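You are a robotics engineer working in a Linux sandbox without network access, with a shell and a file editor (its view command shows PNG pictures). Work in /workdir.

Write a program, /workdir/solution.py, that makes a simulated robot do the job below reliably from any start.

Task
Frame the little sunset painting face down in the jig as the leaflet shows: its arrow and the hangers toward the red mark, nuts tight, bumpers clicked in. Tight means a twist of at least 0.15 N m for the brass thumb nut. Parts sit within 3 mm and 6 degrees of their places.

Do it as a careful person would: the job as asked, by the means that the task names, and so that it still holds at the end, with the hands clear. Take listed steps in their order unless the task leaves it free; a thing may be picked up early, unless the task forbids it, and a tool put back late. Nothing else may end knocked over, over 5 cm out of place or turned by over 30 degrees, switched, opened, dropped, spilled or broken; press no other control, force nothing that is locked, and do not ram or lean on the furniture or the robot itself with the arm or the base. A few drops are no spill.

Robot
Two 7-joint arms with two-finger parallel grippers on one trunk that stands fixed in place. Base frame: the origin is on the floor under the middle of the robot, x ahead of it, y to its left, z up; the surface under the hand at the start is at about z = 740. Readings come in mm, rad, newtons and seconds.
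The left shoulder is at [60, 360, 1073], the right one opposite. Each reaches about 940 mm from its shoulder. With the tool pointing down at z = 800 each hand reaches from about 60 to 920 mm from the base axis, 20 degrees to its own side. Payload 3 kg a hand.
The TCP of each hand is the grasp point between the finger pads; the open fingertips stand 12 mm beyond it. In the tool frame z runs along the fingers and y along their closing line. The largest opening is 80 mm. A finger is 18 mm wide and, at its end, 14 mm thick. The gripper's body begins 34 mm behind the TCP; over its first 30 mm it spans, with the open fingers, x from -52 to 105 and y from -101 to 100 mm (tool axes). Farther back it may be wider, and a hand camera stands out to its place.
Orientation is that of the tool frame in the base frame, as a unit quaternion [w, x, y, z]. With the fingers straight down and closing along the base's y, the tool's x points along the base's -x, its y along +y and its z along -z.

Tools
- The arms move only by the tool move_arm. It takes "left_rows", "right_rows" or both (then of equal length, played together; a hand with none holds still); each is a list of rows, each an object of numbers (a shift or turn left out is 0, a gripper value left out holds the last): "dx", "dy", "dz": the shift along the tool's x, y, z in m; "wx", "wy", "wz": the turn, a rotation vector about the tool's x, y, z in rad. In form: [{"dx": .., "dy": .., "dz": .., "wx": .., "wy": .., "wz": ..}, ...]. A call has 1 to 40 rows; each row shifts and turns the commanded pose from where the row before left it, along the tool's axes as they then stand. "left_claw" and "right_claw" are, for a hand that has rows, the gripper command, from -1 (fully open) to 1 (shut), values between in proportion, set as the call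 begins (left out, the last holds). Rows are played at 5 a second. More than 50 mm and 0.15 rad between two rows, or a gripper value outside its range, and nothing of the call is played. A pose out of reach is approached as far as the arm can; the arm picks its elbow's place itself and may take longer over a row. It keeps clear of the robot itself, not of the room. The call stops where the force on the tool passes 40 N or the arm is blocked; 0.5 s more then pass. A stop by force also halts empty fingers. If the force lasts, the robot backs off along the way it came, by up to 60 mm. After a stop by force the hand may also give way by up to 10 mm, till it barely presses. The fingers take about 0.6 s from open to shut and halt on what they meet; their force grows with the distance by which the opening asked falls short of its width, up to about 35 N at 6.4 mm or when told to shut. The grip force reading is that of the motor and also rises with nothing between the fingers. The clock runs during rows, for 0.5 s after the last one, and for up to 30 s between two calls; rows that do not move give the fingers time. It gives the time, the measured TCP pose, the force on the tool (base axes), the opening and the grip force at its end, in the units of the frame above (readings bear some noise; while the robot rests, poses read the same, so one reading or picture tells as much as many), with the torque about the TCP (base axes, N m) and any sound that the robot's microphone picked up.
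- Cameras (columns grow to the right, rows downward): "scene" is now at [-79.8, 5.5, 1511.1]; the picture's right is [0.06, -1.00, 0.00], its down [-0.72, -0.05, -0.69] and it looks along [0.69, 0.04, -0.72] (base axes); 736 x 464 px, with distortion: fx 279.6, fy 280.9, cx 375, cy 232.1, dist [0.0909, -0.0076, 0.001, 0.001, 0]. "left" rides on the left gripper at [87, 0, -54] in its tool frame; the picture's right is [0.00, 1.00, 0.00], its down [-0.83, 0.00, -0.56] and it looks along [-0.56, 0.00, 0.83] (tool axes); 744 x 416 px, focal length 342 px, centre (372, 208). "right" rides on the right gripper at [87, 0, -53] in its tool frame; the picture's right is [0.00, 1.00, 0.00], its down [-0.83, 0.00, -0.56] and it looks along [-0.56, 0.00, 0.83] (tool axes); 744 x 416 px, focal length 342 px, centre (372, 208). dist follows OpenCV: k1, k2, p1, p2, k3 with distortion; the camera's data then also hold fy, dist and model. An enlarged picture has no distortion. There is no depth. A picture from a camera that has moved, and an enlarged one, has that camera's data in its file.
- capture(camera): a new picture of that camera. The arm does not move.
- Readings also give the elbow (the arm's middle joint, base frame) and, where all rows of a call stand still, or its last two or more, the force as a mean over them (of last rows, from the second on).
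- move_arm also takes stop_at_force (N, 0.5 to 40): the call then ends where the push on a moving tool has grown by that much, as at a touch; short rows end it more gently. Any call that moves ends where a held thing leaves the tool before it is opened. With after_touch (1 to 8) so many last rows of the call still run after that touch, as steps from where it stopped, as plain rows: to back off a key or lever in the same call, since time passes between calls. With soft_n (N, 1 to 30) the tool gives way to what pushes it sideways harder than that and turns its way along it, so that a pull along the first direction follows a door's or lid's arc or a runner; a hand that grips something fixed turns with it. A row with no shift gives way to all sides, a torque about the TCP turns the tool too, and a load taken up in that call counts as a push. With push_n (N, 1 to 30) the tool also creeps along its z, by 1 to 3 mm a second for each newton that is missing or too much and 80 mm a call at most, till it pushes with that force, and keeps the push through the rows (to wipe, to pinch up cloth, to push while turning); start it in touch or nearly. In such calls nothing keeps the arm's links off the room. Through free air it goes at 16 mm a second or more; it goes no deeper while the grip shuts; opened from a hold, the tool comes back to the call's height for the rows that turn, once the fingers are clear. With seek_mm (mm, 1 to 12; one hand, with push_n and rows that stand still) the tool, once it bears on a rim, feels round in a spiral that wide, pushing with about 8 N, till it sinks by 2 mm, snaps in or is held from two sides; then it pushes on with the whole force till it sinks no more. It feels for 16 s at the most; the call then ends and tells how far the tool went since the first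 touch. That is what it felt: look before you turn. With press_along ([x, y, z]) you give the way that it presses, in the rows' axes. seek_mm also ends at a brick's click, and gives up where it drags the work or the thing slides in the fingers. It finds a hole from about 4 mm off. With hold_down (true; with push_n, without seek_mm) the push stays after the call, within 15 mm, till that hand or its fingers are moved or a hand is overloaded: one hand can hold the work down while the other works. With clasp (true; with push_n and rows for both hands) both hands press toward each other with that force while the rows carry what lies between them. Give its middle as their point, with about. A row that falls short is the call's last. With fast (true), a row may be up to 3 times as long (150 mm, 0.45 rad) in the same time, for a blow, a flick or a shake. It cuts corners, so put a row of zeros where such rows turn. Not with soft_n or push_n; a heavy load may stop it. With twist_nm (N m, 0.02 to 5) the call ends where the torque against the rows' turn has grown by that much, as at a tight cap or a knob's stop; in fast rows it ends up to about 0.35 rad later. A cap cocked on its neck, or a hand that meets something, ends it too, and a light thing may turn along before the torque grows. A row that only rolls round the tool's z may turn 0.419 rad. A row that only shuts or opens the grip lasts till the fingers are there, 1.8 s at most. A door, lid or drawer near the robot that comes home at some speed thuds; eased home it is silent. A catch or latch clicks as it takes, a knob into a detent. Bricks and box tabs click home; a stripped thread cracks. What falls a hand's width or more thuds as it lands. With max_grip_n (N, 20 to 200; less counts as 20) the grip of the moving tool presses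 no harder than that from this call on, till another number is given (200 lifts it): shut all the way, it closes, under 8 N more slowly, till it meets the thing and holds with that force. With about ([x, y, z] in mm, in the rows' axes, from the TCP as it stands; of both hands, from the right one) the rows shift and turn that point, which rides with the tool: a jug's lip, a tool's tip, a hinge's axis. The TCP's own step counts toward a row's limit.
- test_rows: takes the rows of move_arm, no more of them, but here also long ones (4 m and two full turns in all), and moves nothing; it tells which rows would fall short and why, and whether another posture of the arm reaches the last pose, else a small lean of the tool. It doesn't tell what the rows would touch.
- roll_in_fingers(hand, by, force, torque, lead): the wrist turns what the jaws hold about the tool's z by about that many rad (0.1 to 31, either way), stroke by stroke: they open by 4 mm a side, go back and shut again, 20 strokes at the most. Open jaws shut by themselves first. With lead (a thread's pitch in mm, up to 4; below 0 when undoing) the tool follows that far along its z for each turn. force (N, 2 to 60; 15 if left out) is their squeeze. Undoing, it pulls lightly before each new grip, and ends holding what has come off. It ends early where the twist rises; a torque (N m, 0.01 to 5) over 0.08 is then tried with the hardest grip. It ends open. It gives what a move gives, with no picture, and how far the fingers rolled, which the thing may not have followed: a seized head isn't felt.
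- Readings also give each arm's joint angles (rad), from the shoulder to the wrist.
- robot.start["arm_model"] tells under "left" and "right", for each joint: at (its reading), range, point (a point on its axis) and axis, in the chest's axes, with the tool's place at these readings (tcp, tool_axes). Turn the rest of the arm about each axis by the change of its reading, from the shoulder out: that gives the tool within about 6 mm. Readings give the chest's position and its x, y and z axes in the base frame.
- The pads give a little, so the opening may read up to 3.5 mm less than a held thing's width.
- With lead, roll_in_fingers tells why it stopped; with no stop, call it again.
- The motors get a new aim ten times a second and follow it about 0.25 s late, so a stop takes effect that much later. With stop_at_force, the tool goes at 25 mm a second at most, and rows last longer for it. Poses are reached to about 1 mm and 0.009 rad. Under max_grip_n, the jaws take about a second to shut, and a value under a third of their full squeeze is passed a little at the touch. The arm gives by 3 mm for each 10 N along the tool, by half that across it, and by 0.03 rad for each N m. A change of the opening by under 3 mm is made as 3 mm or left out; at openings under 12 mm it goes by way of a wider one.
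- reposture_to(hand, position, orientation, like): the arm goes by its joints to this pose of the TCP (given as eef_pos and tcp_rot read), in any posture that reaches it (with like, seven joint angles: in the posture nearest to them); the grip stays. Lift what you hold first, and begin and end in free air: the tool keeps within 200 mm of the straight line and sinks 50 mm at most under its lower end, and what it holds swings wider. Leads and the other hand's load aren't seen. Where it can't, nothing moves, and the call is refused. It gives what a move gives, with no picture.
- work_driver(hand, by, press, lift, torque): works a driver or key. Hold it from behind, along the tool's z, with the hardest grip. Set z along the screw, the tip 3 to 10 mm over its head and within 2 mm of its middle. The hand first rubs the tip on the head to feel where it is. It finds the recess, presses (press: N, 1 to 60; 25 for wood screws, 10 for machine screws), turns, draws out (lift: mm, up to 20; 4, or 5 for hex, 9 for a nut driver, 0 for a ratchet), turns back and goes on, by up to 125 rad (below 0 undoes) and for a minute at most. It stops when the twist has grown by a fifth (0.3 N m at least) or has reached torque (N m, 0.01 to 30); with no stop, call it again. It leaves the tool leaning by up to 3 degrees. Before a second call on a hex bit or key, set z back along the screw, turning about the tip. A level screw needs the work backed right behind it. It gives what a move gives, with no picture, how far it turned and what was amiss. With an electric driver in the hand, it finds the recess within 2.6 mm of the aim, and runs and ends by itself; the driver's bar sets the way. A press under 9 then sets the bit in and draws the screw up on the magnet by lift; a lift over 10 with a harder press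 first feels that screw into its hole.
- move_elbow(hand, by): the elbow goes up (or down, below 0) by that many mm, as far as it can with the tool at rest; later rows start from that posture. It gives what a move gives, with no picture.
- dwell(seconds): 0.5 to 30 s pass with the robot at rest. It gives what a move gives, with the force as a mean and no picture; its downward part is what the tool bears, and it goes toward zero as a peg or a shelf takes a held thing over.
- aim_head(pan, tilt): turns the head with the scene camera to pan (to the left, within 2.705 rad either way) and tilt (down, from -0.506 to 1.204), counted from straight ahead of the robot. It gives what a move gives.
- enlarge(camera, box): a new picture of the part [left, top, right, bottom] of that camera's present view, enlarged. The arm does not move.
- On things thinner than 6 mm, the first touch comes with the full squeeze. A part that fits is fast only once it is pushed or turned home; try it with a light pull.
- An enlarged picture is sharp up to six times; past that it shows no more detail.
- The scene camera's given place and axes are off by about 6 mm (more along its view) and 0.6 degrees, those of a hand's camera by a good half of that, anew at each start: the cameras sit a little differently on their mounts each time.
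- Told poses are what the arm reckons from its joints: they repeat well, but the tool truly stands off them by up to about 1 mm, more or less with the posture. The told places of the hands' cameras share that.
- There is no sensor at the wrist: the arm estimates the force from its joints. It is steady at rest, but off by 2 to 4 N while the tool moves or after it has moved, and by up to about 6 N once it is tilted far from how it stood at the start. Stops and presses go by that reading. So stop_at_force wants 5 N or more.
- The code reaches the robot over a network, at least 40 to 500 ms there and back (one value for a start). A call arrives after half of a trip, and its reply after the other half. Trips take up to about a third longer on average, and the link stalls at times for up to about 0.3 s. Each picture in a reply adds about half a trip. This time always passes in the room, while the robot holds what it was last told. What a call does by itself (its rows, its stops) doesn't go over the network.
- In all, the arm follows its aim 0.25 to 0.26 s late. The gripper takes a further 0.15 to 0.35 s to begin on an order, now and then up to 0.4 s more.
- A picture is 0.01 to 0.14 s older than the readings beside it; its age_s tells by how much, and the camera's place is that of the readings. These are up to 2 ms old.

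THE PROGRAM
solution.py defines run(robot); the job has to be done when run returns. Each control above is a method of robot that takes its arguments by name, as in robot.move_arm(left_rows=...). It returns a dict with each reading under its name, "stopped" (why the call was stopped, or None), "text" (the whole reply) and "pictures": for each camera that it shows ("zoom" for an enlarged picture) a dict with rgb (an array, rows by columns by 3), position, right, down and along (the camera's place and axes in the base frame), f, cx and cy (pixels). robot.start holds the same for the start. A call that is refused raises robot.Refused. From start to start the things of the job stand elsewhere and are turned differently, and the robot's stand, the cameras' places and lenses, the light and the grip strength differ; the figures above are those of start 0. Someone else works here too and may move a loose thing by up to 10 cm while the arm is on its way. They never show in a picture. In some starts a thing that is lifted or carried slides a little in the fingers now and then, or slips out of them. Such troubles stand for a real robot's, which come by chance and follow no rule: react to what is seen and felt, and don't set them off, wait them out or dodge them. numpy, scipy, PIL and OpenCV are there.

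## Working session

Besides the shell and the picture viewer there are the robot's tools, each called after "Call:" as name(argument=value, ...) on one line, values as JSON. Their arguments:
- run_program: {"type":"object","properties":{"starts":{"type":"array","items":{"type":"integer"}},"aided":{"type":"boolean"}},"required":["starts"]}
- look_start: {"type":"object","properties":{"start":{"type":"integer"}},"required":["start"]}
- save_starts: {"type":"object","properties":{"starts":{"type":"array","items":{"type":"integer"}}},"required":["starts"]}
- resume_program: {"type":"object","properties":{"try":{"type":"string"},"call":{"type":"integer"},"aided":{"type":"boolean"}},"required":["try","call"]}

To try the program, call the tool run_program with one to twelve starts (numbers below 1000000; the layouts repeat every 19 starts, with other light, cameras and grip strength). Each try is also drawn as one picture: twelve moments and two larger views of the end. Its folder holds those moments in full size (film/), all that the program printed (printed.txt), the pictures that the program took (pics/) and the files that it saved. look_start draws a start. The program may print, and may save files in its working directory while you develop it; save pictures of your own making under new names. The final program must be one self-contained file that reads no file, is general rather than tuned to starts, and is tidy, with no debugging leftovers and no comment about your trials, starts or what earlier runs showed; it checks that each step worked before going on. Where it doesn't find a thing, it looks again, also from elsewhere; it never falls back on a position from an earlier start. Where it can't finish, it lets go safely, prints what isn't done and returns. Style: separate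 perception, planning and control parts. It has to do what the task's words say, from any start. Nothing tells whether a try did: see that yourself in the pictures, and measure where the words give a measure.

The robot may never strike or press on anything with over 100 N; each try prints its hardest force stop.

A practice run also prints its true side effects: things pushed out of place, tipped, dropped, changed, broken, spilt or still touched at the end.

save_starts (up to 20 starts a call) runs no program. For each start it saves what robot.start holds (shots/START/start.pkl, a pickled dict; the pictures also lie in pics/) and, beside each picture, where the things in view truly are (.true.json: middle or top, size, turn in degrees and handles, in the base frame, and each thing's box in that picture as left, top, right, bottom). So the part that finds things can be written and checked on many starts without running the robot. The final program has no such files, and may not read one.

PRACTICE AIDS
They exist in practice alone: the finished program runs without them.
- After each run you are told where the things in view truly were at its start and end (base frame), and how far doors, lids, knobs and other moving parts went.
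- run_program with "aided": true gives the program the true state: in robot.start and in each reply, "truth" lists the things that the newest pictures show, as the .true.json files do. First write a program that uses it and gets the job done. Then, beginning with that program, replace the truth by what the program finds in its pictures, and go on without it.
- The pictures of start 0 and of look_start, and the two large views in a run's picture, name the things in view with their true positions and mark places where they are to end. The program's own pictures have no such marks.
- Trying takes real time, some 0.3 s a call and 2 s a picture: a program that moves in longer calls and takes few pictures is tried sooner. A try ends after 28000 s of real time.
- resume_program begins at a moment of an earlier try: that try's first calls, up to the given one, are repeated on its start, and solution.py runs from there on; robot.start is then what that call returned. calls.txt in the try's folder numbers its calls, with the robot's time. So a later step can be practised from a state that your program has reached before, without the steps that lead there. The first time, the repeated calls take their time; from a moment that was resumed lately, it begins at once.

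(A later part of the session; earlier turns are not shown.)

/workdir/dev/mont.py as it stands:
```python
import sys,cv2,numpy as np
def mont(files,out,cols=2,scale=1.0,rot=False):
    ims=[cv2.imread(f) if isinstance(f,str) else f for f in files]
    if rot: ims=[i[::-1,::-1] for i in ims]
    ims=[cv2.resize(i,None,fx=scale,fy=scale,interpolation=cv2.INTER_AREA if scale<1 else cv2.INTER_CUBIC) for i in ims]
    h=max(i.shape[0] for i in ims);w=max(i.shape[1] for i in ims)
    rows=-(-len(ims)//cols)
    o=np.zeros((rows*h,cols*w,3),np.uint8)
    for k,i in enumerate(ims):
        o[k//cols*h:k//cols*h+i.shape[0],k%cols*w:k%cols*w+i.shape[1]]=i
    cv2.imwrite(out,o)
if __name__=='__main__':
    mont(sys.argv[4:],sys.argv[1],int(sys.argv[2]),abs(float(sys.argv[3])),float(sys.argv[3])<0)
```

```bash
cd /workdir; cat src/l_skills.py
```

```text
# =============================================================================
# Control: taking parts, putting them down and building them in.
# =============================================================================

def changed_plan(plan, tool):
    """Takes note that a closer look has upset a plan. If that keeps happening, other poses are to be preferred."""
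    plan.part.doubts += 1
    if plan.part.doubts > 2:
        plan.arm.mishaps.append(tool)


def take(crew, plan):
    """Picks a part up and lifts it clear. Returns False if it lies otherwise than planned for."""
    world, arm, part, grip = crew.world, plan.arm, plan.part, plan.grip
    planned = part.pose
    crew.travel(arm, part.pose @ grip.tool)
    arm.move(rest=1, opening=plan.opening)
    examine(world, arm, part, thorough=True)
    if (distance(part.pose, planned) > 6 or angle_apart(part.pose, planned) > 12
            or not world.admits(raised(part.pose @ grip.tool, 0.5), plan.opening, part)):
        changed_plan(plan, planned @ grip.tool)
        return False
    arm.move(raised(part.pose @ grip.tool, 40), rest=2)
    examine(world, arm, part)
    tool = part.pose @ grip.tool
    drop = tool[2, 3] - arm.pose[2, 3]
    aim = raised(arm.aim, drop) @ inverse(raised(arm.pose, drop)) @ tool
    if arm.move(raised(aim, 25), aim, step=10, stop_at_force=12) and distance(arm.pose, tool) > 2.5:
        raise Setback(f"something is in the way of the {NAMES[part.shape]}", part.middle)
    offset = (inverse(arm.pose) @ tool)[:3, 3] * (1, 0, 1)
    arm.move(rest=1, opening=0)
    say("closed", arm.opening, grip.width, offset)
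    if abs(arm.opening + 1.2 - grip.width) > 3:
        arm.move(rest=1, opening=min(plan.opening, arm.opening + 6))
        raise Setback(f"the fingers missed the {NAMES[part.shape]}", part.middle)
    world.loose.remove(part)
    arm.load = Body(part.shape, shift(*offset) @ inverse(grip.tool))
    arm.lower(-40, step=20, rest=1)
    check_load(arm, arm.look(carry(arm.pose, arm.load.corners), 6))
    return True


def put_down(crew, plan):
    """Sets the load down at a free spot, and looks how it has come to lie."""
    world, arm, part = crew.world, plan.arm, plan.part
    tool = plan.goal @ plan.grip.tool
    crew.travel(arm, tool)
    arm.move(raised(tool, 25))
    arm.move(tool, step=5, stop_at_force=12, rest=1)
    body = arm.let_go(10)
    part.pose, part.views = laid_flat(body, ground_under(body.middle, world.bodies(), world.table)).pose, []
    world.loose.append(part)
    arm.move(raised(arm.aim, 40), raised(placed(swing(tool[:3, 2], -Z) @ tool, tool[:3, 3]), 90), rest=2)
    examine(world, arm, part, thorough=True)


def unload(crew, arm):
    """Sets the load down on whatever lies under it. Returns it."""
    arm.lower(arm.pose[2, 3] - crew.world.table, step=5, stop_at_force=12)
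    body = arm.let_go(20)
    arm.lower(-60, step=20)
    return body


def drag(crew, plan):
    """Draws a part along the ground, under the shut fingertips or between them."""
    world, arm, part, planned = crew.world, plan.arm, plan.part, plan.part.pose
    crew.travel(arm, plan.tool)
    arm.move(rest=1, opening=max(30, plan.opening))
    examine(world, arm, part, thorough=True)
    if distance(part.pose, planned) > 4 or angle_apart(part.pose, planned) > 12:
        return changed_plan(plan, plan.tool)
    tool = shift(*(part.pose - planned)[:3, 3]) @ plan.tool
    arm.mishaps.append(tool)
    arm.move(raised(tool, 25), opening=plan.opening, rest=2)
    arm.move(raised(tool, 6), step=10, rest=1, stop_at_force=12)
    arm.feel_down(tool[2, 3] - (0 if plan.opening else 3))
    if plan.opening:
        arm.move(rest=1, opening=0)
    say("touch", arm.pose[2, 3] - tool[2, 3], arm.aim[2, 3] - tool[2, 3], arm.force, arm.opening)
    arm.move(shift(*plan.way + 1.5 * Z * bool(plan.opening)) @ arm.aim, step=4, rest=1, stop_at_force=22)
    say("dragged", arm.pose[:3, 3] - tool[:3, 3], plan.way, arm.force)
    arm.move(rest=1, opening=plan.opening)
    moved = Body(part.shape, shift(*(arm.pose - tool)[:2, 3]) @ part.pose)
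    part.pose, part.views = laid_flat(moved, ground_under(moved.middle, world.bodies(part), world.table)).pose, []
    arm.lower(-80, step=20, rest=1)
    arm.move(rest=1, opening=max(30, plan.opening))
    examine(world, arm, part, thorough=True)


def hover(crew, plan, height):
    """Holds the load over its place and looks at both. Returns the tool's pose for that place."""
    world, arm = crew.world, plan.arm
    spin = inverse(world.goal(plan.place)) @ plan.goal
    arm.move(raised(plan.goal, height) @ inverse(arm.load.pose), rest=2)
    corners = arm.load.shape.corners
    view = arm.look(np.vstack([carry(arm.pose @ arm.load.pose, corners), carry(raised(plan.goal, 6), corners)]), 14)
    check_load(arm, view)
    sight_hosts(world, view, plan.place, [Body(arm.load.shape, view.tool @ arm.load.pose)])
    plan.goal = world.goal(plan.place) @ spin
    return plan.goal @ inverse(arm.load.pose)


NUT_SPAN = 33.0  # the opening of the fingers round a nut on its stud
# For each kind of part, heights over its place: where it meets the rim, where it is surely in, where it is let go.
ENTRIES = {PEG: (13.0, 9.0, 7.0), PAINTING: (16.4, 2.5, -0.5), CLIP: (20.0, 14.5, 1.0),
           NUT: (14.3, 9.5, 6.5), BUMPER: (HOLE_DEPTH, 4.5, 3.0)}


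def enter(crew, plan):
    """Brings the load into its pocket or hole, or onto its stud."""
    arm, shape = plan.arm, plan.part.shape
    rim, inside, release = ENTRIES[shape]
    crew.travel(arm, plan.goal @ inverse(arm.load.pose))
    for attempt in range(5):
        tool = hover(crew, plan, rim + 15)
        arm.move(raised(tool, rim + 4))
        arm.settle(raised(tool, rim + 3))
        e0 = step_of(inverse(plan.goal) @ arm.pose @ arm.load.pose) * K
        entered = arm.feel_down(tool[2, 3] + inside)
        touched = arm.pose[2, 3] - tool[2, 3]
        say("enter", entered, e0[[0, 1, 5]], touched, arm.force[2])
        if not entered and attempt >= (2 if shape is PEG else 0):
            arm.wiggle(7) if shape is PAINTING else arm.press(6, seek_mm=3)
            entered = arm.pose[2, 3] - tool[2, 3] < inside + 1.5
            say("seek", entered, step_of(inverse(plan.goal) @ arm.pose @ arm.load.pose) * K)
        if entered:
            arm.feel_down(tool[2, 3] + release)
            return
        if shape is not PAINTING:
            arm.correct_load(rim - touched)
    raise Setback(f"the {NAMES[shape]} does not go into its place")


def clicks_home(arm):
    """Presses harder and harder till there is a snap. Returns whether there was one."""
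    arm.link.sounds.clear()
    for force in (14, 21, 28):
        arm.press(force, rest=8)
        say("press", force, arm.force[2], arm.pose[2, 3], *arm.link.sounds)
        if any("snap" in sound or "click" in sound for sound in arm.link.sounds):
            return True
    return False


def seat(crew, plan):
    """Builds in a part other than a bar, and looks whether it is in its place."""
    world, arm, place, shape = crew.world, plan.arm, plan.place, plan.part.shape
    enter(crew, plan)
    clicked = shape is BUMPER and clicks_home(arm)
    if shape is BUMPER:
        arm.lower(-2)
    arm.let_go()
    world.built[place] = Body(shape, plan.goal)
    arm.lower(-60 if shape is PAINTING else -35, step=12, rest=2)
    height = sight_part(world, arm, place, 2.0 * (shape is NUT))
    say("seated", height)
    if clicked:
        world.fast.add(place)


def seat_bar(crew, plan):
    """Lays a bar into the jig and slides it against the blocks."""
    world, arm, shape = crew.world, plan.arm, plan.part.shape

    def jig_shift(view, bar):
        """How the jig seems displaced from this posture of the arm."""
        return sighted(view, world.jig, [bar, *world.bodies(world.jig)]).body.pose @ inverse(world.jig.pose)

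    crew.travel(arm, plan.goal @ inverse(arm.load.pose))
    for tolerance in (2, 3, 4):
        arm.move(raised(plan.goal, 35) @ inverse(arm.load.pose), rest=2)
        view = arm.look()
        check_load(arm, view)
        tool = jig_shift(view, Body(shape, view.tool @ arm.load.pose)) @ plan.goal @ inverse(arm.load.pose)
        arm.move(raised(tool, 25))
        arm.settle(raised(tool, 24))
        arm.lower(arm.pose[2, 3] - tool[2, 3] + 1.5, step=3, stop_at_force=12)
        say("down", arm.pose[2, 3] - tool[2, 3], arm.force)
        if arm.pose[2, 3] - tool[2, 3] < tolerance:
            break
    else:
        raise Setback(f"the {NAMES[shape]} does not go down into the jig", plan.goal[:3, 3])
    arm.move(shift(*-2 * plan.goal[:3, 1]) @ arm.aim, step=1, rest=1)
    arm.let_go(10)
    arm.lower(-45, step=15, rest=2)
    view = arm.look()
    local = jig_shift(view, Body(shape, plan.goal))
    match = sighted(view, Body(shape, local @ plan.goal), world.bodies(), about=(0.02, 0.02, 1))
    note("seated", view, match, local @ plan.goal)
    pose = inverse(local) @ match.body.pose
    say("result", match.support, step_of(inverse(plan.goal) @ pose) * K)
    if match.support < 0.5:
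        raise Setback(f"the {NAMES[shape]} is not in its place", plan.goal[:3, 3])
    if distance(pose, plan.goal) < 1.6 and angle_apart(pose, plan.goal) < 1:
        world.built[plan.place] = Body(shape, pose)
    else:
        world.loose.append(Part(shape, pose))


@contextlib.contextmanager
def or_put_back(crew, plan):
    """If a step goes wrong with the part still in the hand, puts it back where it lay."""
    try:
        yield
    except Setback:
        plan.part.failures += 1
        plan.arm.mishaps.append(plan.part.pose @ plan.grip.tool)
        if plan.arm.load:
            plan.goal = plan.part.pose
            put_down(crew, plan)
        raise


def carry_out(crew, plan):
    """Takes a part where a plan says."""
    if isinstance(plan, Drag):
        return drag(crew, plan)
    with or_put_back(crew, plan):
        if take(crew, plan):
            (put_down if plan.place is None else seat_bar if plan.part.shape in BARS else seat)(crew, plan)


def press_home(crew, place):
    """Presses on a peg or a bumper with the tips of the shut fingers."""
    world, body = crew.world, crew.world.built[place]
    arm, tool = plan_upright(world, crew.arms, body.middle + (body.shape.high[2] + FINGER_TIP) * Z, 0, body)
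    crew.travel(arm, tool)
    arm.move(raised(tool, 30), opening=0)
    arm.move(raised(tool, 3), step=10)
    if body.shape is PEG:
        arm.press(8, rest=4)
        arm.press(24, rest=6)
    clicked = body.shape is BUMPER and clicks_home(arm)
    height = arm.pose[2, 3] - (world.goal(place)[2, 3] + body.shape.high[2] + FINGER_TIP)
    say("pressed", height)
    arm.lower(-35, step=12)
    arm.move(rest=2, opening=40)
    sight_part(world, arm, place)
    if height > 1.8 and not clicked:
        del world.built[place]
        raise Setback(f"the {NAMES[body.shape]} does not go home", body.middle)
    world.fast.add(place)


def square_clip(crew, side):
    """Turns a clip square to its bar, by shutting the fingers on its long end."""
    world, place = crew.world, ("clip", side)
    tools = [world.goal(place) @ grip.tool for grip in grips_from_above((21, 0, 1.5), (0, 180), 14)]
    costs = np.array([arm.chain.solve(tools)[1] for arm in crew.arms]) + [angle_between(tool[:3, 2], -Z) for tool in tools]
    a, t = np.unravel_index(costs.argmin(), costs.shape)
    arm, tool = crew.arms[a], tools[t]
    crew.travel(arm, tool)
    arm.move(raised(tool, 25), opening=26)
    arm.move(tool, step=8, stop_at_force=12)
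    arm.move(rest=1, opening=0)
    arm.move(rest=1, opening=26)
    arm.lower(-35, step=12)


def run_down(arm, seat_point, height):
    """Screws a nut down from a height. Returns whether it came to hold well over the twist asked for."""
    def come_to(level):
        arm.move(placed(swing(arm.aim[:3, 2], -Z) @ arm.aim, seat_point + max(level, 0.5) * Z), step=12, opening=NUT_SPAN)

    stroke = 5.2
    for _ in range(math.ceil(max(height, 0) / 0.65) + 2):
        arm.roll(arm.roll_room()[0] + 0.35)
        come_to(height)
        arm.move(rest=1, opening=0)
        if abs(arm.opening - 20) > 3:
            arm.move(rest=1, opening=NUT_SPAN)
            raise Setback("the fingers missed the nut", seat_point)
        stopped = arm.roll(stroke, twist_nm=0.35)
        arm.move(rest=1, opening=NUT_SPAN)
        if stopped:
            break
        height -= THREAD_PITCH * stroke / (2 * math.pi)
    arm.roll(arm.roll_room().mean())
    for torque in (0.3, 0.3, 0.3, 0.25, 0.2):
        come_to(height)
        height -= 1.5
        tight = arm.screw(torque)
        say("screw", torque, tight, arm.link.readings["stopped"] or "")
        if tight:
            return True
    return False


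def tighten(crew, place):
    """Tightens a nut, with its clip square to the bar."""
    world, clip_place, grip = crew.world, ("clip", place[1]), (3.5 + FINGER_TIP) * Z
    arm, tool = plan_upright(world, crew.arms, world.built[place].pose[:3, 3] + grip, NUT_SPAN, world.built[place])

    def inspect(height):
        """How high the nut stands, and how far its clip is turned."""
        crew.travel(arm, tool)
        arm.move(raised(tool, 35), opening=NUT_SPAN, rest=2)
        height, nut = sight_part(world, arm, place, height), world.built[place]
        clip = sighted(arm.look(nut.corners, 30), world.built[clip_place], [nut], (1, 1, 0.02), (0.02, 0.02, 5))
        skew = abs(heading((inverse(world.goal(clip_place)) @ clip.body.pose)[:3, 0]))
        say("nut", height, "clip", clip.support, skew)
        return height, skew

    height, skew = inspect(world.built[place].pose[2, 3] - world.goal(place)[2, 3] - 2)
    for _ in range(2):
        if skew > 3:
            square_clip(crew, place[1])
            height, skew = inspect(height - 2)
        tight = run_down(arm, world.goal(place)[:3, 3] + grip, height)
        arm.lower(-35, step=12, opening=NUT_SPAN)
        height, skew = inspect(-1)
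        if skew < 4.5:
            break
    if height > 2.2 or not tight:
        raise Setback("the nut is not tight yet")
    world.fast.add(place)


def sight_painting(world, arm, painting):
    """Brings the pose of the painting on its rack up to date."""
    view = arm.look()
    match = fit(painting, [view], (4, 3, 2, 1.5, 1), lying(painting.pose, 0.1), world.screens(painting))
    note("hook", view, match, painting.pose)
    say("painting", match.support)
    if match.support < 0.4:
        world.loose.remove(painting)
        raise Setback("the painting is not where it was", painting.middle)
    painting.pose = match.body.pose


def hook_painting(crew, arm, painting, aside):
    """Lifts the painting off its rack by its end."""
    world = crew.world
    crew.travel(arm, raised(hook_path(painting, aside)[0], 60))
    arm.move(rest=1, opening=80)
    for height in (40, 0):
        arm.move(raised(hook_path(painting, aside)[0], height), step=20, rest=2)
        sight_painting(world, arm, painting)
    path = hook_path(painting, aside)
    if arm.move(*path[:3], step=6, rest=1, stop_at_force=12):
        arm.move(path[1], path[0], step=10)
        raise Setback("something is in the way under the painting", painting.middle)
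    arm.move(*path[3:], step=8)
    arm.move(rest=2, opening=0)
    if abs(arm.opening - PAINTING_THICKNESS) > 3:
        arm.move(rest=1, opening=80)
        arm.move(*path[::-1], step=8)
        raise Setback("the fingers missed the painting", painting.middle)
    world.loose.remove(painting)
    arm.load = Body(PAINTING, placed(np.round(inverse(path[-1]) @ painting.pose), (0, 8, 80)))
    arm.load.pose[0, 3] = (inverse(path[-1]) @ painting.pose)[0, 3]
    arm.lower(-120, step=20, rest=1)
    check_load(arm, arm.look())


def hand_over(crew, giver):
    """Turns the painting over and passes it to the other hand. Returns the grip of that hand."""
    taker = crew.other(giver)
    pose, grip = plan_handover(crew.world, giver, taker)
    crew.swing(giver, pose)
    offered = Body(PAINTING, giver.pose @ giver.load.pose)
    crew.travel(taker, offered.pose @ grip.tool @ shift(z=-100), alone=False)
    taker.move(rest=1, opening=40)
    for back in (45, 0):
        view = taker.look()
        match = fit(offered, [view], (6, 4, 3, 2, 1.5, 1, 0.7), Prior(offered.pose, (5, 5, 5), (3, 3, 3)))
        note("offer", view, match, offered.pose)
        say("offer", match.support, step_of(inverse(offered.pose) @ match.body.pose) * K)
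        giver.check_hold(None)
        offered = match.body
        taker.move(offered.pose @ grip.tool @ shift(z=-back), step=15, rest=2)
    offset = (inverse(taker.pose) @ offered.pose @ grip.tool)[:3, 3] * (1, 0, 1)
    taker.move(rest=1, opening=0)
    if abs(taker.opening + 1 - CROSSBAR) > 3:
        taker.move(rest=1, opening=40)
        taker.move(taker.aim @ shift(z=-100))
        raise Setback("the other hand missed the painting")
    taker.load = Body(PAINTING, shift(*offset) @ inverse(grip.tool))
    giver.let_go(35)
    giver.move(giver.aim @ shift(z=-120), step=25)
    return grip
```

```bash
cd /workdir; cat src/g_world.py src/i_arm.py; cat dev/debug.py; cat dev/off.py
```

```text
# =============================================================================
# Planning: what is where, and where it belongs.
# =============================================================================

# The leaflet's steps. Sides count counter-clockwise from the red mark, and a corner follows its side.
STEPS = [(HANGER_BAR, [("bar", 0)]), (DRILLED_BAR, [("bar", 2)]), (SHORT_BAR, [("bar", 1), ("bar", 3)])] + [
    (shape, [(NAMES[shape], k) for k in range(KIT[shape])]) for shape in (PEG, PAINTING, CLIP, NUT, BUMPER)]
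MITRE_EASE = 0.6  # how far each bar is set outward, so that the mitres have some room
PROUD = {PEG: 9.0, NUT: 9.0, BUMPER: 6.0}  # how high these may stand before they are pressed home or tightened


class Setback(Exception):
    """Something did not go as planned. Things may lie otherwise than thought round the point."""

    def __init__(self, message, point=None):
        super().__init__(message)
        self.point = point


@dataclass(eq=False)
class Part(Body):
    """A loose part with the views that showed it, and how well they did."""
    support: float = 1.0
    views: list = field(default_factory=list)
    failures: int = 0
    doubts: int = 0

    @property
    def certain(self):
        return self.support > 0.55


def pocket_between(first, second):
    """A peg's pose in the pocket of two bars, and how far the pocket's halves are apart along and across it."""
    inset = POCKET_INSET / math.sqrt(2)
    a, b = (carry(bar.pose, (sign * (bar.shape.high[0] - inset), inset, BAR_HEIGHT - PEG.high[2]))
            for bar, sign in ((first, 1), (second, -1)))
    pose = shift(*(a + b) / 2) @ turn(Z, heading(first.pose[:3, 0] + second.pose[:3, 0]))
    return pose, ((b - a) @ pose[:3, :3])[:2]


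class World:
    """What is known of the table and the things on it."""

    def __init__(self, jig):
        self.jig = jig
        self.fixtures = [jig]        # things that are to stay where they are
        self.loose = []              # parts that are not built in
        self.built = {}              # parts that are, by their place
        self.fast = set()            # the places whose part is pressed home or tight
        self.span_table()

    @property
    def table(self):
        return self.jig.pose[2, 3] - JIG_THICKNESS

    def bodies(self, *but):
        every = self.fixtures + list(self.built.values()) + [part for part in self.loose if part.certain]
        return [body for body in every if body not in but]

    def screens(self, *but):
        return screening(self.bodies(*but))

    def missing(self, shape):
        return KIT.get(shape, 1) - sum(body.shape is shape for body in self.bodies())

    def clearance(self, body, *but, beyond=12.0):
        gaps = [body.clearance(other, beyond) for other in self.bodies(*but)]
        return min(body.corners[:, 2].min() - self.table, beyond, *gaps)

    def admits(self, tool, opening, *but, heights=(0, 10, 25, 50)):
        """Whether the hand can come down to a pose without touching anything."""
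        return all(self.clearance(Body(shape, raised(tool, height)), *but, beyond=gap + 1) > gap
                   for height in heights for shape, gap in ((finger_shape(round(opening)), 0.6), (PALM, 3.0)))

    def step(self):
        """The kind of part that is due and the places that lack one, or None when all are built in."""
        for shape, places in STEPS:
            lacking = [place for place in places if place not in self.built]
            if lacking:
                return shape, lacking
        return None

    def hosts(self, place):
        """The bars that take up the part of a place."""
        kind, k = place
        sides = {"bar": (), "peg": (k, k + 1), "painting": range(4), "bumper": (2,)}.get(kind, (k,))
        return [self.built["bar", side % 4] for side in sides]

    def goal(self, place):
        """The pose of the part that belongs in a place."""
        (kind, k), hosts = place, self.hosts(place)
        if kind == "bar":
            return self.jig.pose @ turn(Z, 90 * k) @ shift(FRAME_HALF[k % 2] + MITRE_EASE) @ turn(Z, 90)
        if kind == "peg":
            return pocket_between(*hosts)[0]
        if kind == "painting":
            along = sum((bar.pose @ turn(Z, -90 * side - 90))[:3, 0] for side, bar in enumerate(hosts))
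            pose = placed(turn(Z, heading(along)), self.jig.pose[:3, 3])
            middles = carry(inverse(pose), [bar.pose[:3, 3] for bar in hosts])
            return pose @ shift(middles[::2, 0].mean(), middles[1::2, 1].mean(), LIP_HEIGHT)
        top = hosts[0].pose @ shift(0, STUD_INSET, BAR_HEIGHT)
        if kind == "bumper":
            return top @ shift((1 - 2 * k) * HOLE_OFFSET, 0, BUMPER.high[2] - HOLE_DEPTH)
        return top @ shift(z=CLIP.high[2] if kind == "nut" else 0) @ turn(Z, 90)

    def sits(self, body, place):
        """Whether a body is in a place, though perhaps not yet all the way down."""
        goal = self.goal(place)
        pose = alike(body, goal)
        x, y, z = (inverse(goal) @ pose)[:3, 3]
        return math.hypot(x, y) < 2.5 and -3 < z < PROUD.get(body.shape, 3) and angle_apart(pose, goal) < 5

    def about_jig(self, point):
        """Whether a point is within the work place that has the jig in its middle."""
        return np.all(np.abs(carry(inverse(self.jig.pose), point)[:2] - (10, 30)) < (250, 580))

    def span_table(self):
        """Takes note that the table spans all the things on it. Its edges run like those of the jig."""
        corners = carry(inverse(self.jig.pose), np.vstack([body.corners for body in self.bodies()]))
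        feet = corners[corners[:, 2] < 10]
        self.top = Solid(carry(self.jig.pose, box_corners(*zip(feet.min(0)[:2], feet.max(0)[:2]), (-100, 100))))

    def strays(self):
        """The small parts that lie where the frame is being built."""
        return [part for part in self.loose if part.certain and part.shape in LIES and np.any(
            np.all(np.abs(carry(inverse(self.jig.pose), part.corners)[:, :2]) < FRAME_HALF + 4, axis=1))]

    def free_spots(self, part, avoided=()):
        """Places on the table and the board with room for a part: pairs of a point and the room round it."""
        cell, low = 4.0, self.top.corners[:, :2].min(0) - 20
        size = np.ceil((self.top.corners[:, :2].max(0) + 20 - low) / cell).astype(int)
        surfaces = [(self.top.corners, self.table)]
        surfaces += [(body.corners, self.table + 8) for body in self.fixtures if body.shape is BOARD]
        solids = [carry(body.pose, solid.corners)
                  for body in (*self.bodies(part), *avoided) for solid in body.shape.solids]
        spots = []
        for outline, height in surfaces:
            mask = np.zeros(size[::-1], np.uint8)
            for points, value in [(outline, 1)] + [(each, 0) for each in solids if each[:, 2].max() > height + 3]:
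                cv2.fillConvexPoly(mask, cv2.convexHull(np.round((points[:, :2] - low) / cell).astype(np.int32)), value)
            room = cv2.distanceTransform(mask, cv2.DIST_L2, 5) * cell
            while room.max() > part.shape.radius + 9:
                row, column = np.unravel_index(room.argmax(), room.shape)
                spots.append((np.r_[low + cell * np.array([column, row]), height], float(room.max())))
                cv2.circle(room, (int(column), int(row)), round(45 / cell), 0, -1)
        return spots
# =============================================================================
# Control: the robot and its arms.
# =============================================================================

class Link:
    """The robot with its newest readings."""

    def __init__(self, robot):
        self.robot = robot
        self.readings = dict(robot.start)
        self.sounds = []

    def call(self, control, **arguments):
        reply = getattr(self.robot, control)(**arguments)
        self.readings.update(reply)
        self.sounds += [reply["heard"]] if reply.get("heard") else []
        return reply


class Arm:
    """One arm with its gripper and camera."""

    ROW_MM, ROW_DEGREES = 45.0, 8.0
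    STICKING = np.array([1, 1, 1, 1, 4, 4, 5]) * 1e-3  # about how far each joint lags by friction, in rad
    settled = False

    def __init__(self, link, side):
        self.link, self.side = link, side
        start = link.readings
        self.chain = Chain(start["arm_model"][side], from_axes(*start["chest axes"], start["chest position"]))
        self.mount = Mount()
        self.lens = start["pictures"][side]
        self.bias = np.zeros(3)  # from the told place of the tool to where its camera finds it
        self.aim = self.pose     # the pose last commanded
        self.load = None         # the thing held, with its pose in the tool's frame
        self.parked = False
        self.mishaps = []        # the poses of grips that came to nothing

    def reading(self, name):
        return np.array(self.link.readings[f"{self.side}_{name}"])

    @property
    def pose(self):
        pose = shift(*self.reading("eef_pos") + self.bias)
        pose[:3, :3] = Rotation.from_quat(np.roll(self.reading("tcp_rot"), -1)).as_matrix()
        return pose

    @property
    def joints(self):
        return self.reading("joint angles")

    @property
    def opening(self):
        return float(self.reading("grip_width"))

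    @property
    def force(self):
        return self.reading("wrist_force")

    def rows_through(self, poses, step):
        rows, last = [], self.aim
        for pose in poses:
            whole = step_of(inverse(last) @ pose)
            count = max(1, math.ceil(max(np.linalg.norm(whole[:3]) / step,
                                         math.degrees(np.linalg.norm(whole[3:])) / self.ROW_DEGREES) - 1e-6))
            stops = [last @ nudge(whole * k / count) for k in range(count + 1)]
            rows += [step_of(inverse(a) @ b) for a, b in zip(stops, stops[1:])]
            last = pose
        names, scales = ("dx", "dy", "dz", "wx", "wy", "wz"), (1e-3,) * 3 + (1,) * 3
        return [dict(zip(names, (row * scales).tolist())) for row in rows]

    def move(self, *poses, step=ROW_MM, opening=None, rest=0, **options):
        """Goes straight through poses and stands still for some rows. Returns why it was stopped, or None."""
        rows = self.rows_through(poses, step) + [{"dz": 0.0}] * rest
        if opening is not None:
            options[f"{self.side}_claw"] = float(np.clip(1 - opening / 40, -1, 1))
        stopped = None
        while rows and not stopped:
            stopped = self.link.call("move_arm", **{f"{self.side}_rows": rows[:40]}, **options)["stopped"]
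            rows = rows[40:]
        self.aim = poses[-1] if poses else self.aim
        if stopped or "push_n" in options or distance(self.aim, self.pose) > 6 or angle_apart(self.aim, self.pose) > 3:
            self.aim = self.pose
        self.check_hold(stopped)
        return stopped

    def check_hold(self, stopped):
        """Notices when the load has left the fingers."""
        if self.load and stopped:
            self.link.call("dwell", seconds=1.0)
        if self.load and self.opening < 2.5:
            lost, self.load = Body(self.load.shape, self.pose @ self.load.pose), None
            raise Setback(f"the {NAMES[lost.shape]} slipped out of the fingers", lost.middle)

    def correct_load(self, height):
        """Takes note that the load hangs higher than thought, as a touch has shown."""
        self.load.pose = inverse(self.pose) @ raised(self.pose @ self.load.pose, np.clip(height, -4, 4))

    def let_go(self, spare=8.0):
        """Opens the fingers a little. Returns the body that they held."""
        body, self.load = Body(self.load.shape, self.pose @ self.load.pose), None
        self.move(rest=1, opening=self.opening + 1 + spare)
        return body

    def swing_to(self, joints, pose=None, splits=2):
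        """Goes to a posture, in several legs if the robot refuses to in one. Returns whether it got there."""
        pose = self.chain.forward(joints)[0][0] if pose is None else pose
        quaternion = np.roll(Rotation.from_matrix(pose[:3, :3]).as_quat(), 1)
        try:
            reply = self.link.call("reposture_to", hand=self.side, position=(pose[:3, 3] - self.bias).tolist(),
                                   orientation=quaternion.tolist(), like=joints.tolist())
        except self.link.robot.Refused:
            return (splits > 0 and self.swing_to((self.joints + joints) / 2, None, splits - 1)
                    and self.swing_to(joints, pose, splits - 1))
        self.aim, self.settled = self.pose, False
        self.check_hold(reply["stopped"])
        return not reply["stopped"] and distance(self.aim, pose) < 10

    def settle(self, pose, within=0.25, rounds=4):
        """Goes to a pose as exactly as it can. A dying wiggle frees the joints from their friction."""
        _, points, axes = self.chain.forward(self.joints)
        slopes = np.c_[np.cross(axes[0], self.pose[:3, 3] - points[0]) / 300, axes[0]].T
        swings = np.array(list(itertools.product((-1, 1), repeat=7))) * self.STICKING
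        own = swings @ (np.linalg.pinv(slopes) @ slopes)
        twist = slopes @ own[np.argmax(np.min(np.abs(own) / self.STICKING, axis=1))]
        twist = (twist.reshape(2, 3) * [[300], [1]] @ pose[:3, :3]).ravel()
        aim = pose @ inverse(self.pose) @ self.aim if self.settled else pose
        for _ in range(rounds):
            self.move(aim, *(aim @ nudge(twist * 2.5 * (-0.8) ** k) for k in range(10)), aim, rest=1)
            error = step_of(inverse(self.pose) @ pose)
            if np.linalg.norm((pose[:3, :3] @ error[:3])[:2]) < within and np.linalg.norm(error[3:]) < within / 50:
                break
            aim = self.aim @ nudge(error * (1, 1, 1, 0.6, 0.6, 0.6))
        self.settled = True

    def lower(self, depth, **options):
        """Goes straight down from where the tool was last told to be."""
        return self.move(raised(self.aim, -depth), **options)

    def roll(self, angle, step=0.4, rest=0, **options):
        """Turns the tool about its z by an angle in rad. Returns why it was stopped, or None."""
        count = max(1, math.ceil(abs(angle) / step))
        rows = [{"wz": angle / count}] * count + [{"wz": 0.0}] * rest
        stopped = self.link.call("move_arm", **{f"{self.side}_rows": rows}, **options)["stopped"]
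        self.aim = self.pose if stopped else self.aim @ turn(Z, math.degrees(angle))
        return stopped

    def screw(self, torque):
        """Turns a nut on between the fingers. Returns whether its twist rose to the torque."""
        stopped = self.link.call("roll_in_fingers", hand=self.side, by=12, lead=THREAD_PITCH, force=30, torque=torque)["stopped"]
        self.aim = self.pose
        return "torque asked" in (stopped or "")

    def roll_room(self):
        """How far the wrist can roll backward and forward, in rad."""
        sense = np.sign(self.chain.forward(self.joints)[2][0, 6] @ self.pose[:3, 2])
        return np.sort(sense * (self.chain.limits[6] - self.joints[6]))

    def feel_down(self, level):
        """Goes down to a height in short stages. Returns whether it got there without meeting anything."""
        while self.pose[2, 3] > level + 0.7:
            stopped = self.lower(min(2.5, self.pose[2, 3] - level), step=1.5, rest=1)
            if stopped or self.pose[2, 3] - self.aim[2, 3] > 2.2:
                return False
        return True

    def press(self, force, rest=3, **options):
        """Creeps straight down till the tool pushes with a force."""
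        return self.move(rest=rest, push_n=force, press_along=(-self.pose[2, :3]).tolist(), **options)

    def wiggle(self, force):
        """Pushes down with a force while the tool circles a little, and rolls to and fro."""
        here, turns = self.pose, np.linspace(0, 4 * math.pi, 24)
        poses = [shift(*(1 + a / 8) * np.array([math.cos(a), math.sin(a), 0])) @ here @ turn(Z, 0.6 * math.sin(2.5 * a))
                 for a in turns]
        self.aim = here
        self.move(*poses, here, rest=8, push_n=force, press_along=(-here[2, :3]).tolist())

    def look(self, points=None, margin=0.0):
        """A picture from the hand's camera: all of it, or enlarged to show points with a margin in mm."""
        if points is None:
            picture = self.link.call("capture", camera=self.side)["pictures"][self.side]
        else:
            picture = self.link.call("enlarge", camera=self.side, box=self.box(points, margin))["pictures"]["zoom"]
        view = View(picture, self.mount, self.opening)
        change = view.tool[:3, 3] - self.pose[:3, 3]
        self.bias, self.aim = self.bias + change, shift(*change) @ self.aim
        return view

    def box(self, points, margin):
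        size = np.array(self.lens["rgb"].shape[1::-1], float)
        local = carry(inverse(self.pose @ inverse(self.mount.tool) @ self.mount.correction), points)
        scale = self.lens["f"] / np.maximum(local[:, 2:], 20)
        pixels = local[:, :2] * scale + (self.lens["cx"], self.lens["cy"])
        low, high = np.clip([(pixels - margin * scale).min(0), (pixels + margin * scale).max(0)], 0, size)
        half = size * np.clip(np.max((high - low) / size), 1 / 6, 1) / 2
        middle = np.clip((low + high) / 2, half, size - half)
        return np.clip([middle - half, middle + half], 0, size).ravel().tolist()


# ---- development harness (not part of the final program) ----
import pickle,time,io,os,glob
np.set_printoptions(linewidth=200,precision=2,suppress=True)
import builtins
def print(*a,**k):
    with open('log.txt','a') as f: builtins.print(*a,file=f,**k)
    if DBG.get('loud') or str(a[0] if a else '').startswith(('Setback','Stopped','Not done','The painting','END')): builtins.print(*a,**k)
K=np.array([1,1,1,57.3,57.3,57.3])
def ps(T): return f"{T[:3,3].round(2)} {Rotation.from_matrix(T[:3,:3]).as_euler('ZYX',degrees=True).round(1)}"
SH={v:k for k,v in NAMES.items()}
DBG=dict(calls=0,n=0,t0=time.time())
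class _P(pickle.Pickler):
    def persistent_id(s,o):
        if isinstance(o,Shape) and o in NAMES: return ('s',NAMES[o])
        if o is DBG.get('robot'): return ('r','')
        if isinstance(o,type) and o.__module__==__name__: return ('c',o.__name__)
class _U(pickle.Unpickler):
    def persistent_load(s,p): return SH[p[1]] if p[0]=='s' else DBG.get('robot') if p[0]=='r' else globals()[p[1]]
def _vstate(v): d={k:x for k,x in v.__dict__.items() if k!='image'}; d['rgb']=cv2.imencode('.png',v.rgb.astype(np.uint8))[1]; return d
def _vset(v,d): v.__dict__.update(d); v.rgb=cv2.imdecode(d['rgb'],1).astype(np.float32); v.image=cv2.GaussianBlur(v.rgb,(0,0),0.7)
View.__getstate__=_vstate; View.__setstate__=_vset
def dump(o,name):
    with open(name,'wb') as f: _P(f).dump(o)
def undump(name): return _U(open(name,'rb')).load()
def checkpoint(o,name): dump((DBG['calls'],DBG['n'],o),f"ck_{name}.pkl"); print(f"CHECKPOINT {name} call {DBG['calls']} t={DBG['link'].readings['time_s']} real={time.time()-DBG['t0']:.0f}")
def restore(path):
    DBG['calls'],DBG['n'],o=undump(path); return o
_call=Link.call
def _counted(s,control,**a):
    DBG['link']=s
    try: r=_call(s,control,**a)
    except s.robot.Refused as e: print('REFUSED',control,str(e)[:160]); raise
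    DBG['calls']+=1
    if r.get('stopped') and not (('stop_at_force' in a or 'twist_nm' in a) and '40' not in str(r['stopped'])) : print(f"STOP[{DBG['calls']}]",control,str(r['stopped'])[:110])
    if r.get('heard'): print(f"HEARD[{DBG['calls']}]",str(r['heard'])[:60])
    if time.time()-DBG['t0']>DBG.get('cap',5200) and not DBG.get('capped'): DBG['capped']=1; raise Stuck('DEV time cap')
    return r
Link.call=_counted
def draw(v,bodies,screens=(),gain=1.25):
    im=np.clip(255*(v.rgb[:,:,::-1]/255)**(1/gain),0,255).astype(np.uint8)
    for i,b in enumerate(bodies):
        for p in Trace(v,b,[o for o in list(bodies)+list(screens) if o is not b]).pixels:
            x,y=np.round(p).astype(int); im[y:y+2,x:x+2]=((255,60,0),(0,0,255),(0,200,0))[i%3]
    return np.ascontiguousarray(im[::-1,::-1])
def show(tag,v,*bodies):
    DBG['n']+=1; name=f"d{DBG['n']:03d}_{tag.replace(' ','_')}"; cv2.imwrite(name+'.jpg',draw(v,bodies),[1,90]); dump((v,bodies),name+'.pkl'); return name
def resume(robot,path):
    DBG['robot']=robot; o=restore('/workdir/runs/'+path); crew=o if isinstance(o,Crew) else o.crew
    crew.link.readings.update(robot.start); DBG['link']=crew.link; return o
def say(*a): print(' ',*[(x[:34] if isinstance(x,str) else round(float(x),2) if isinstance(x,float) else x) for x in a])
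def note(tag,v,m,ref):
    n=show(tag+'_'+NAMES[m.body.shape],v,m.body)
    e=step_of(inverse(ref)@alike(m.body,ref))*K
    if DBG.get('verbose',1) or tag=='load' and (m.support<0.55 or np.abs(e).max()>1.5): print(f"  {n} s={m.support:.2f}",e.round(1))
def stage(crew):
    w=crew.world; key=(len(w.built),len(w.fast))
    name={4:'bars',8:'pegs',9:'painting',13:'clips',17:'nuts'}.get(key[0])
    if name and not DBG.get('ck'+name) and all(p in w.fast for p,b in w.built.items() if b.shape in PROUD): DBG['ck'+name]=1; checkpoint(crew,name)
_carry_out=carry_out
def carry_out(crew,plan):
    if isinstance(plan,Drag): print(f"[{DBG['calls']} d{DBG['n']}] DRAG {NAMES[plan.part.shape]} {plan.part.middle.round()} {plan.arm.side} lean {angle_between(plan.tool[:3,2],-Z):.0f} o{plan.opening:.0f}"); return _carry_out(crew,plan)
    print(f"[{DBG['calls']} d{DBG['n']}] {NAMES[plan.part.shape]} {plan.part.middle.round()} {plan.arm.side} lean {angle_between((plan.part.pose@plan.grip.tool)[:3,2],-Z):.0f} w{plan.grip.width:.0f} ->",plan.place or (plan.goal[:3,3].round(),round(stance(Body(plan.part.shape,plan.goal))[2])))
    _carry_out(crew,plan)
def stock(w): print(' '.join(f"{NAMES[p.shape][:2]}{p.support*100:.0f}"+(f"/{stance(p)[1]}.{stance(p)[2]:.0f}" if stance(p)[1] or stance(p)[2]>10 else '') for p in w.loose),'| missing',{NAMES[s]:w.missing(s) for s in KIT if w.missing(s)},[NAMES[b.shape][:2] for b in w.fixtures])
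_survey=survey
def survey(crew):
    DBG['robot']=crew.link.robot; _survey(crew); stock(crew.world); checkpoint(crew,'survey')
DBG['verbose']=1

_setback_init=Setback.__init__
def _sb(s,message,point=None):
    _setback_init(s,message,point); DBG['sb']=DBG.get('sb',0)+1
    if 'link' in DBG: print(f"[{DBG['calls']} d{DBG['n']}] !", None if point is None else np.round(point))
    if DBG['sb']==DBG.get('maxsb',14): raise Stuck('DEV setback cap: '+message)
Setback.__init__=_sb
_run=run
def run(robot):
    try: _run(robot)
    finally: print(f"END calls={DBG['calls']} t={DBG['link'].readings['time_s']} real={time.time()-DBG['t0']:.0f} setbacks={DBG.get('sb',0)}")
import sys,glob
sys.path.insert(0,'/workdir/dev')
from mont import mont
for f in sorted(glob.glob('/workdir/src/[a-z]_*.py'))+['/workdir/dev/debug.py']: exec(compile(open(f).read(),f,'exec'),globals())
print=builtins.print
class _U(_U):
    def find_class(s,m,n): return globals()[n] if m in('<run_path>','__main__') else super().find_class(m,n)
def ld(pat): return undump(sorted(glob.glob('/workdir/runs/'+pat+'*.pkl'))[-1])

import json
def srun(s): return sorted(d for d in glob.glob(f'/workdir/runs/03[234]_start{s}'))[-1]
def load_views(d,crew,opening=80):
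    out={}
    for f in sorted(glob.glob(d+'/pics/*.json')):
        n=os.path.basename(f)[:-5]
        if 'scene' in n or n.startswith('000') or 'zoom' in n: continue
        p=json.load(open(f)); p['rgb']=cv2.imread(f[:-5]+'.png')[:,:,::-1]
        out[n]=View(p,(crew.left if 'left' in n else crew.right).mount,opening)
    return out
def survey_of(s):
    d=srun(s); crew=restore(d+'/ck_survey.pkl'); return crew,load_views(d,crew)
import re
def truth(s):
    t=open('/workdir/survey.txt').read().split('== start ')[s+1]; out=[]
    for l in t.split('\n')[1:]:
        m=re.match(r'\s+(.*?) \[(.*?)\] \[.*?\] (\S+) (\S+)',l)
        if m:
            n=m[1]; sh=next(v for k,v in (('nut',NUT),('drilled',DRILLED_BAR),('hanger',HANGER_BAR),('short',SHORT_BAR),('painting',PAINTING),('clip',CLIP),('peg',PEG)) if k in n)
            out.append((sh,np.array(eval(m[2])),float(m[3]),float(m[4])))
    return out
def survey_views(s):
    crew,V=survey_of(s); V=list(V.values())
    n=14+(s==3)+0; 
    return crew,V
def compare(w,s):
    left=[p for p in w.loose]; out=[]
    for sh,m,yaw,tilt in truth(s):
        c=[p for p in left if p.shape is sh and np.linalg.norm((p.middle-m)[:2])<6]
        if c:
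            left.remove(c[0])
            if c[0].support<0.62: out.append(f"weak {NAMES[sh]}{m} {c[0].support:.2f}")
        else: out.append(f"MISSED {NAMES[sh]}{m}")
    J=inverse(w.jig.pose)
    return out,' '.join(f"{NAMES[p.shape][:2]}{p.support*100:.0f}@{carry(J,p.middle)[:2].round().astype(int)}" for p in left)
def restock(s):
    crew,V=survey_of(s); V=list(V.values()); w=crew.world; J=inverse(w.jig.pose)
    V=V[1:] if s==16 else V
    V=[V[0]]+V[2:14]
    tops=[v for v in V[1:] if v.pose[2,2]<-0.85]; slants=[v for v in V if v not in tops]
    w.loose=[]; w.fixtures=[b for b in w.fixtures if b.shape in (JIG,LEAFLET)]+[find_easel_kit(tops,w.jig)]
    take_stock(w,tops+slants,w.about_jig)
    w.span_table()
    return crew,tops+slants
def crop(v,point,bodies=(),r=30,size=240):
    c=v.project(point); k=size/(2*r*v.scale(point)); M=np.c_[np.eye(2)*k,size/2-k*c]
    im=cv2.warpAffine(np.ascontiguousarray(v.rgb[:,:,::-1]),M,(size,size),flags=cv2.INTER_CUBIC).clip(0,255).astype(np.uint8)
    for i,b in enumerate(bodies):
        for p in Trace(v,b).pixels:
            x,y=np.round(k*(p-c)+size/2).astype(int)
            if 0<=x<size and 0<=y<size: im[y:y+1,x:x+1]=((255,60,0),(0,0,255),(0,200,0))[i%3]
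    return np.ascontiguousarray(im[::-1,::-1])
```

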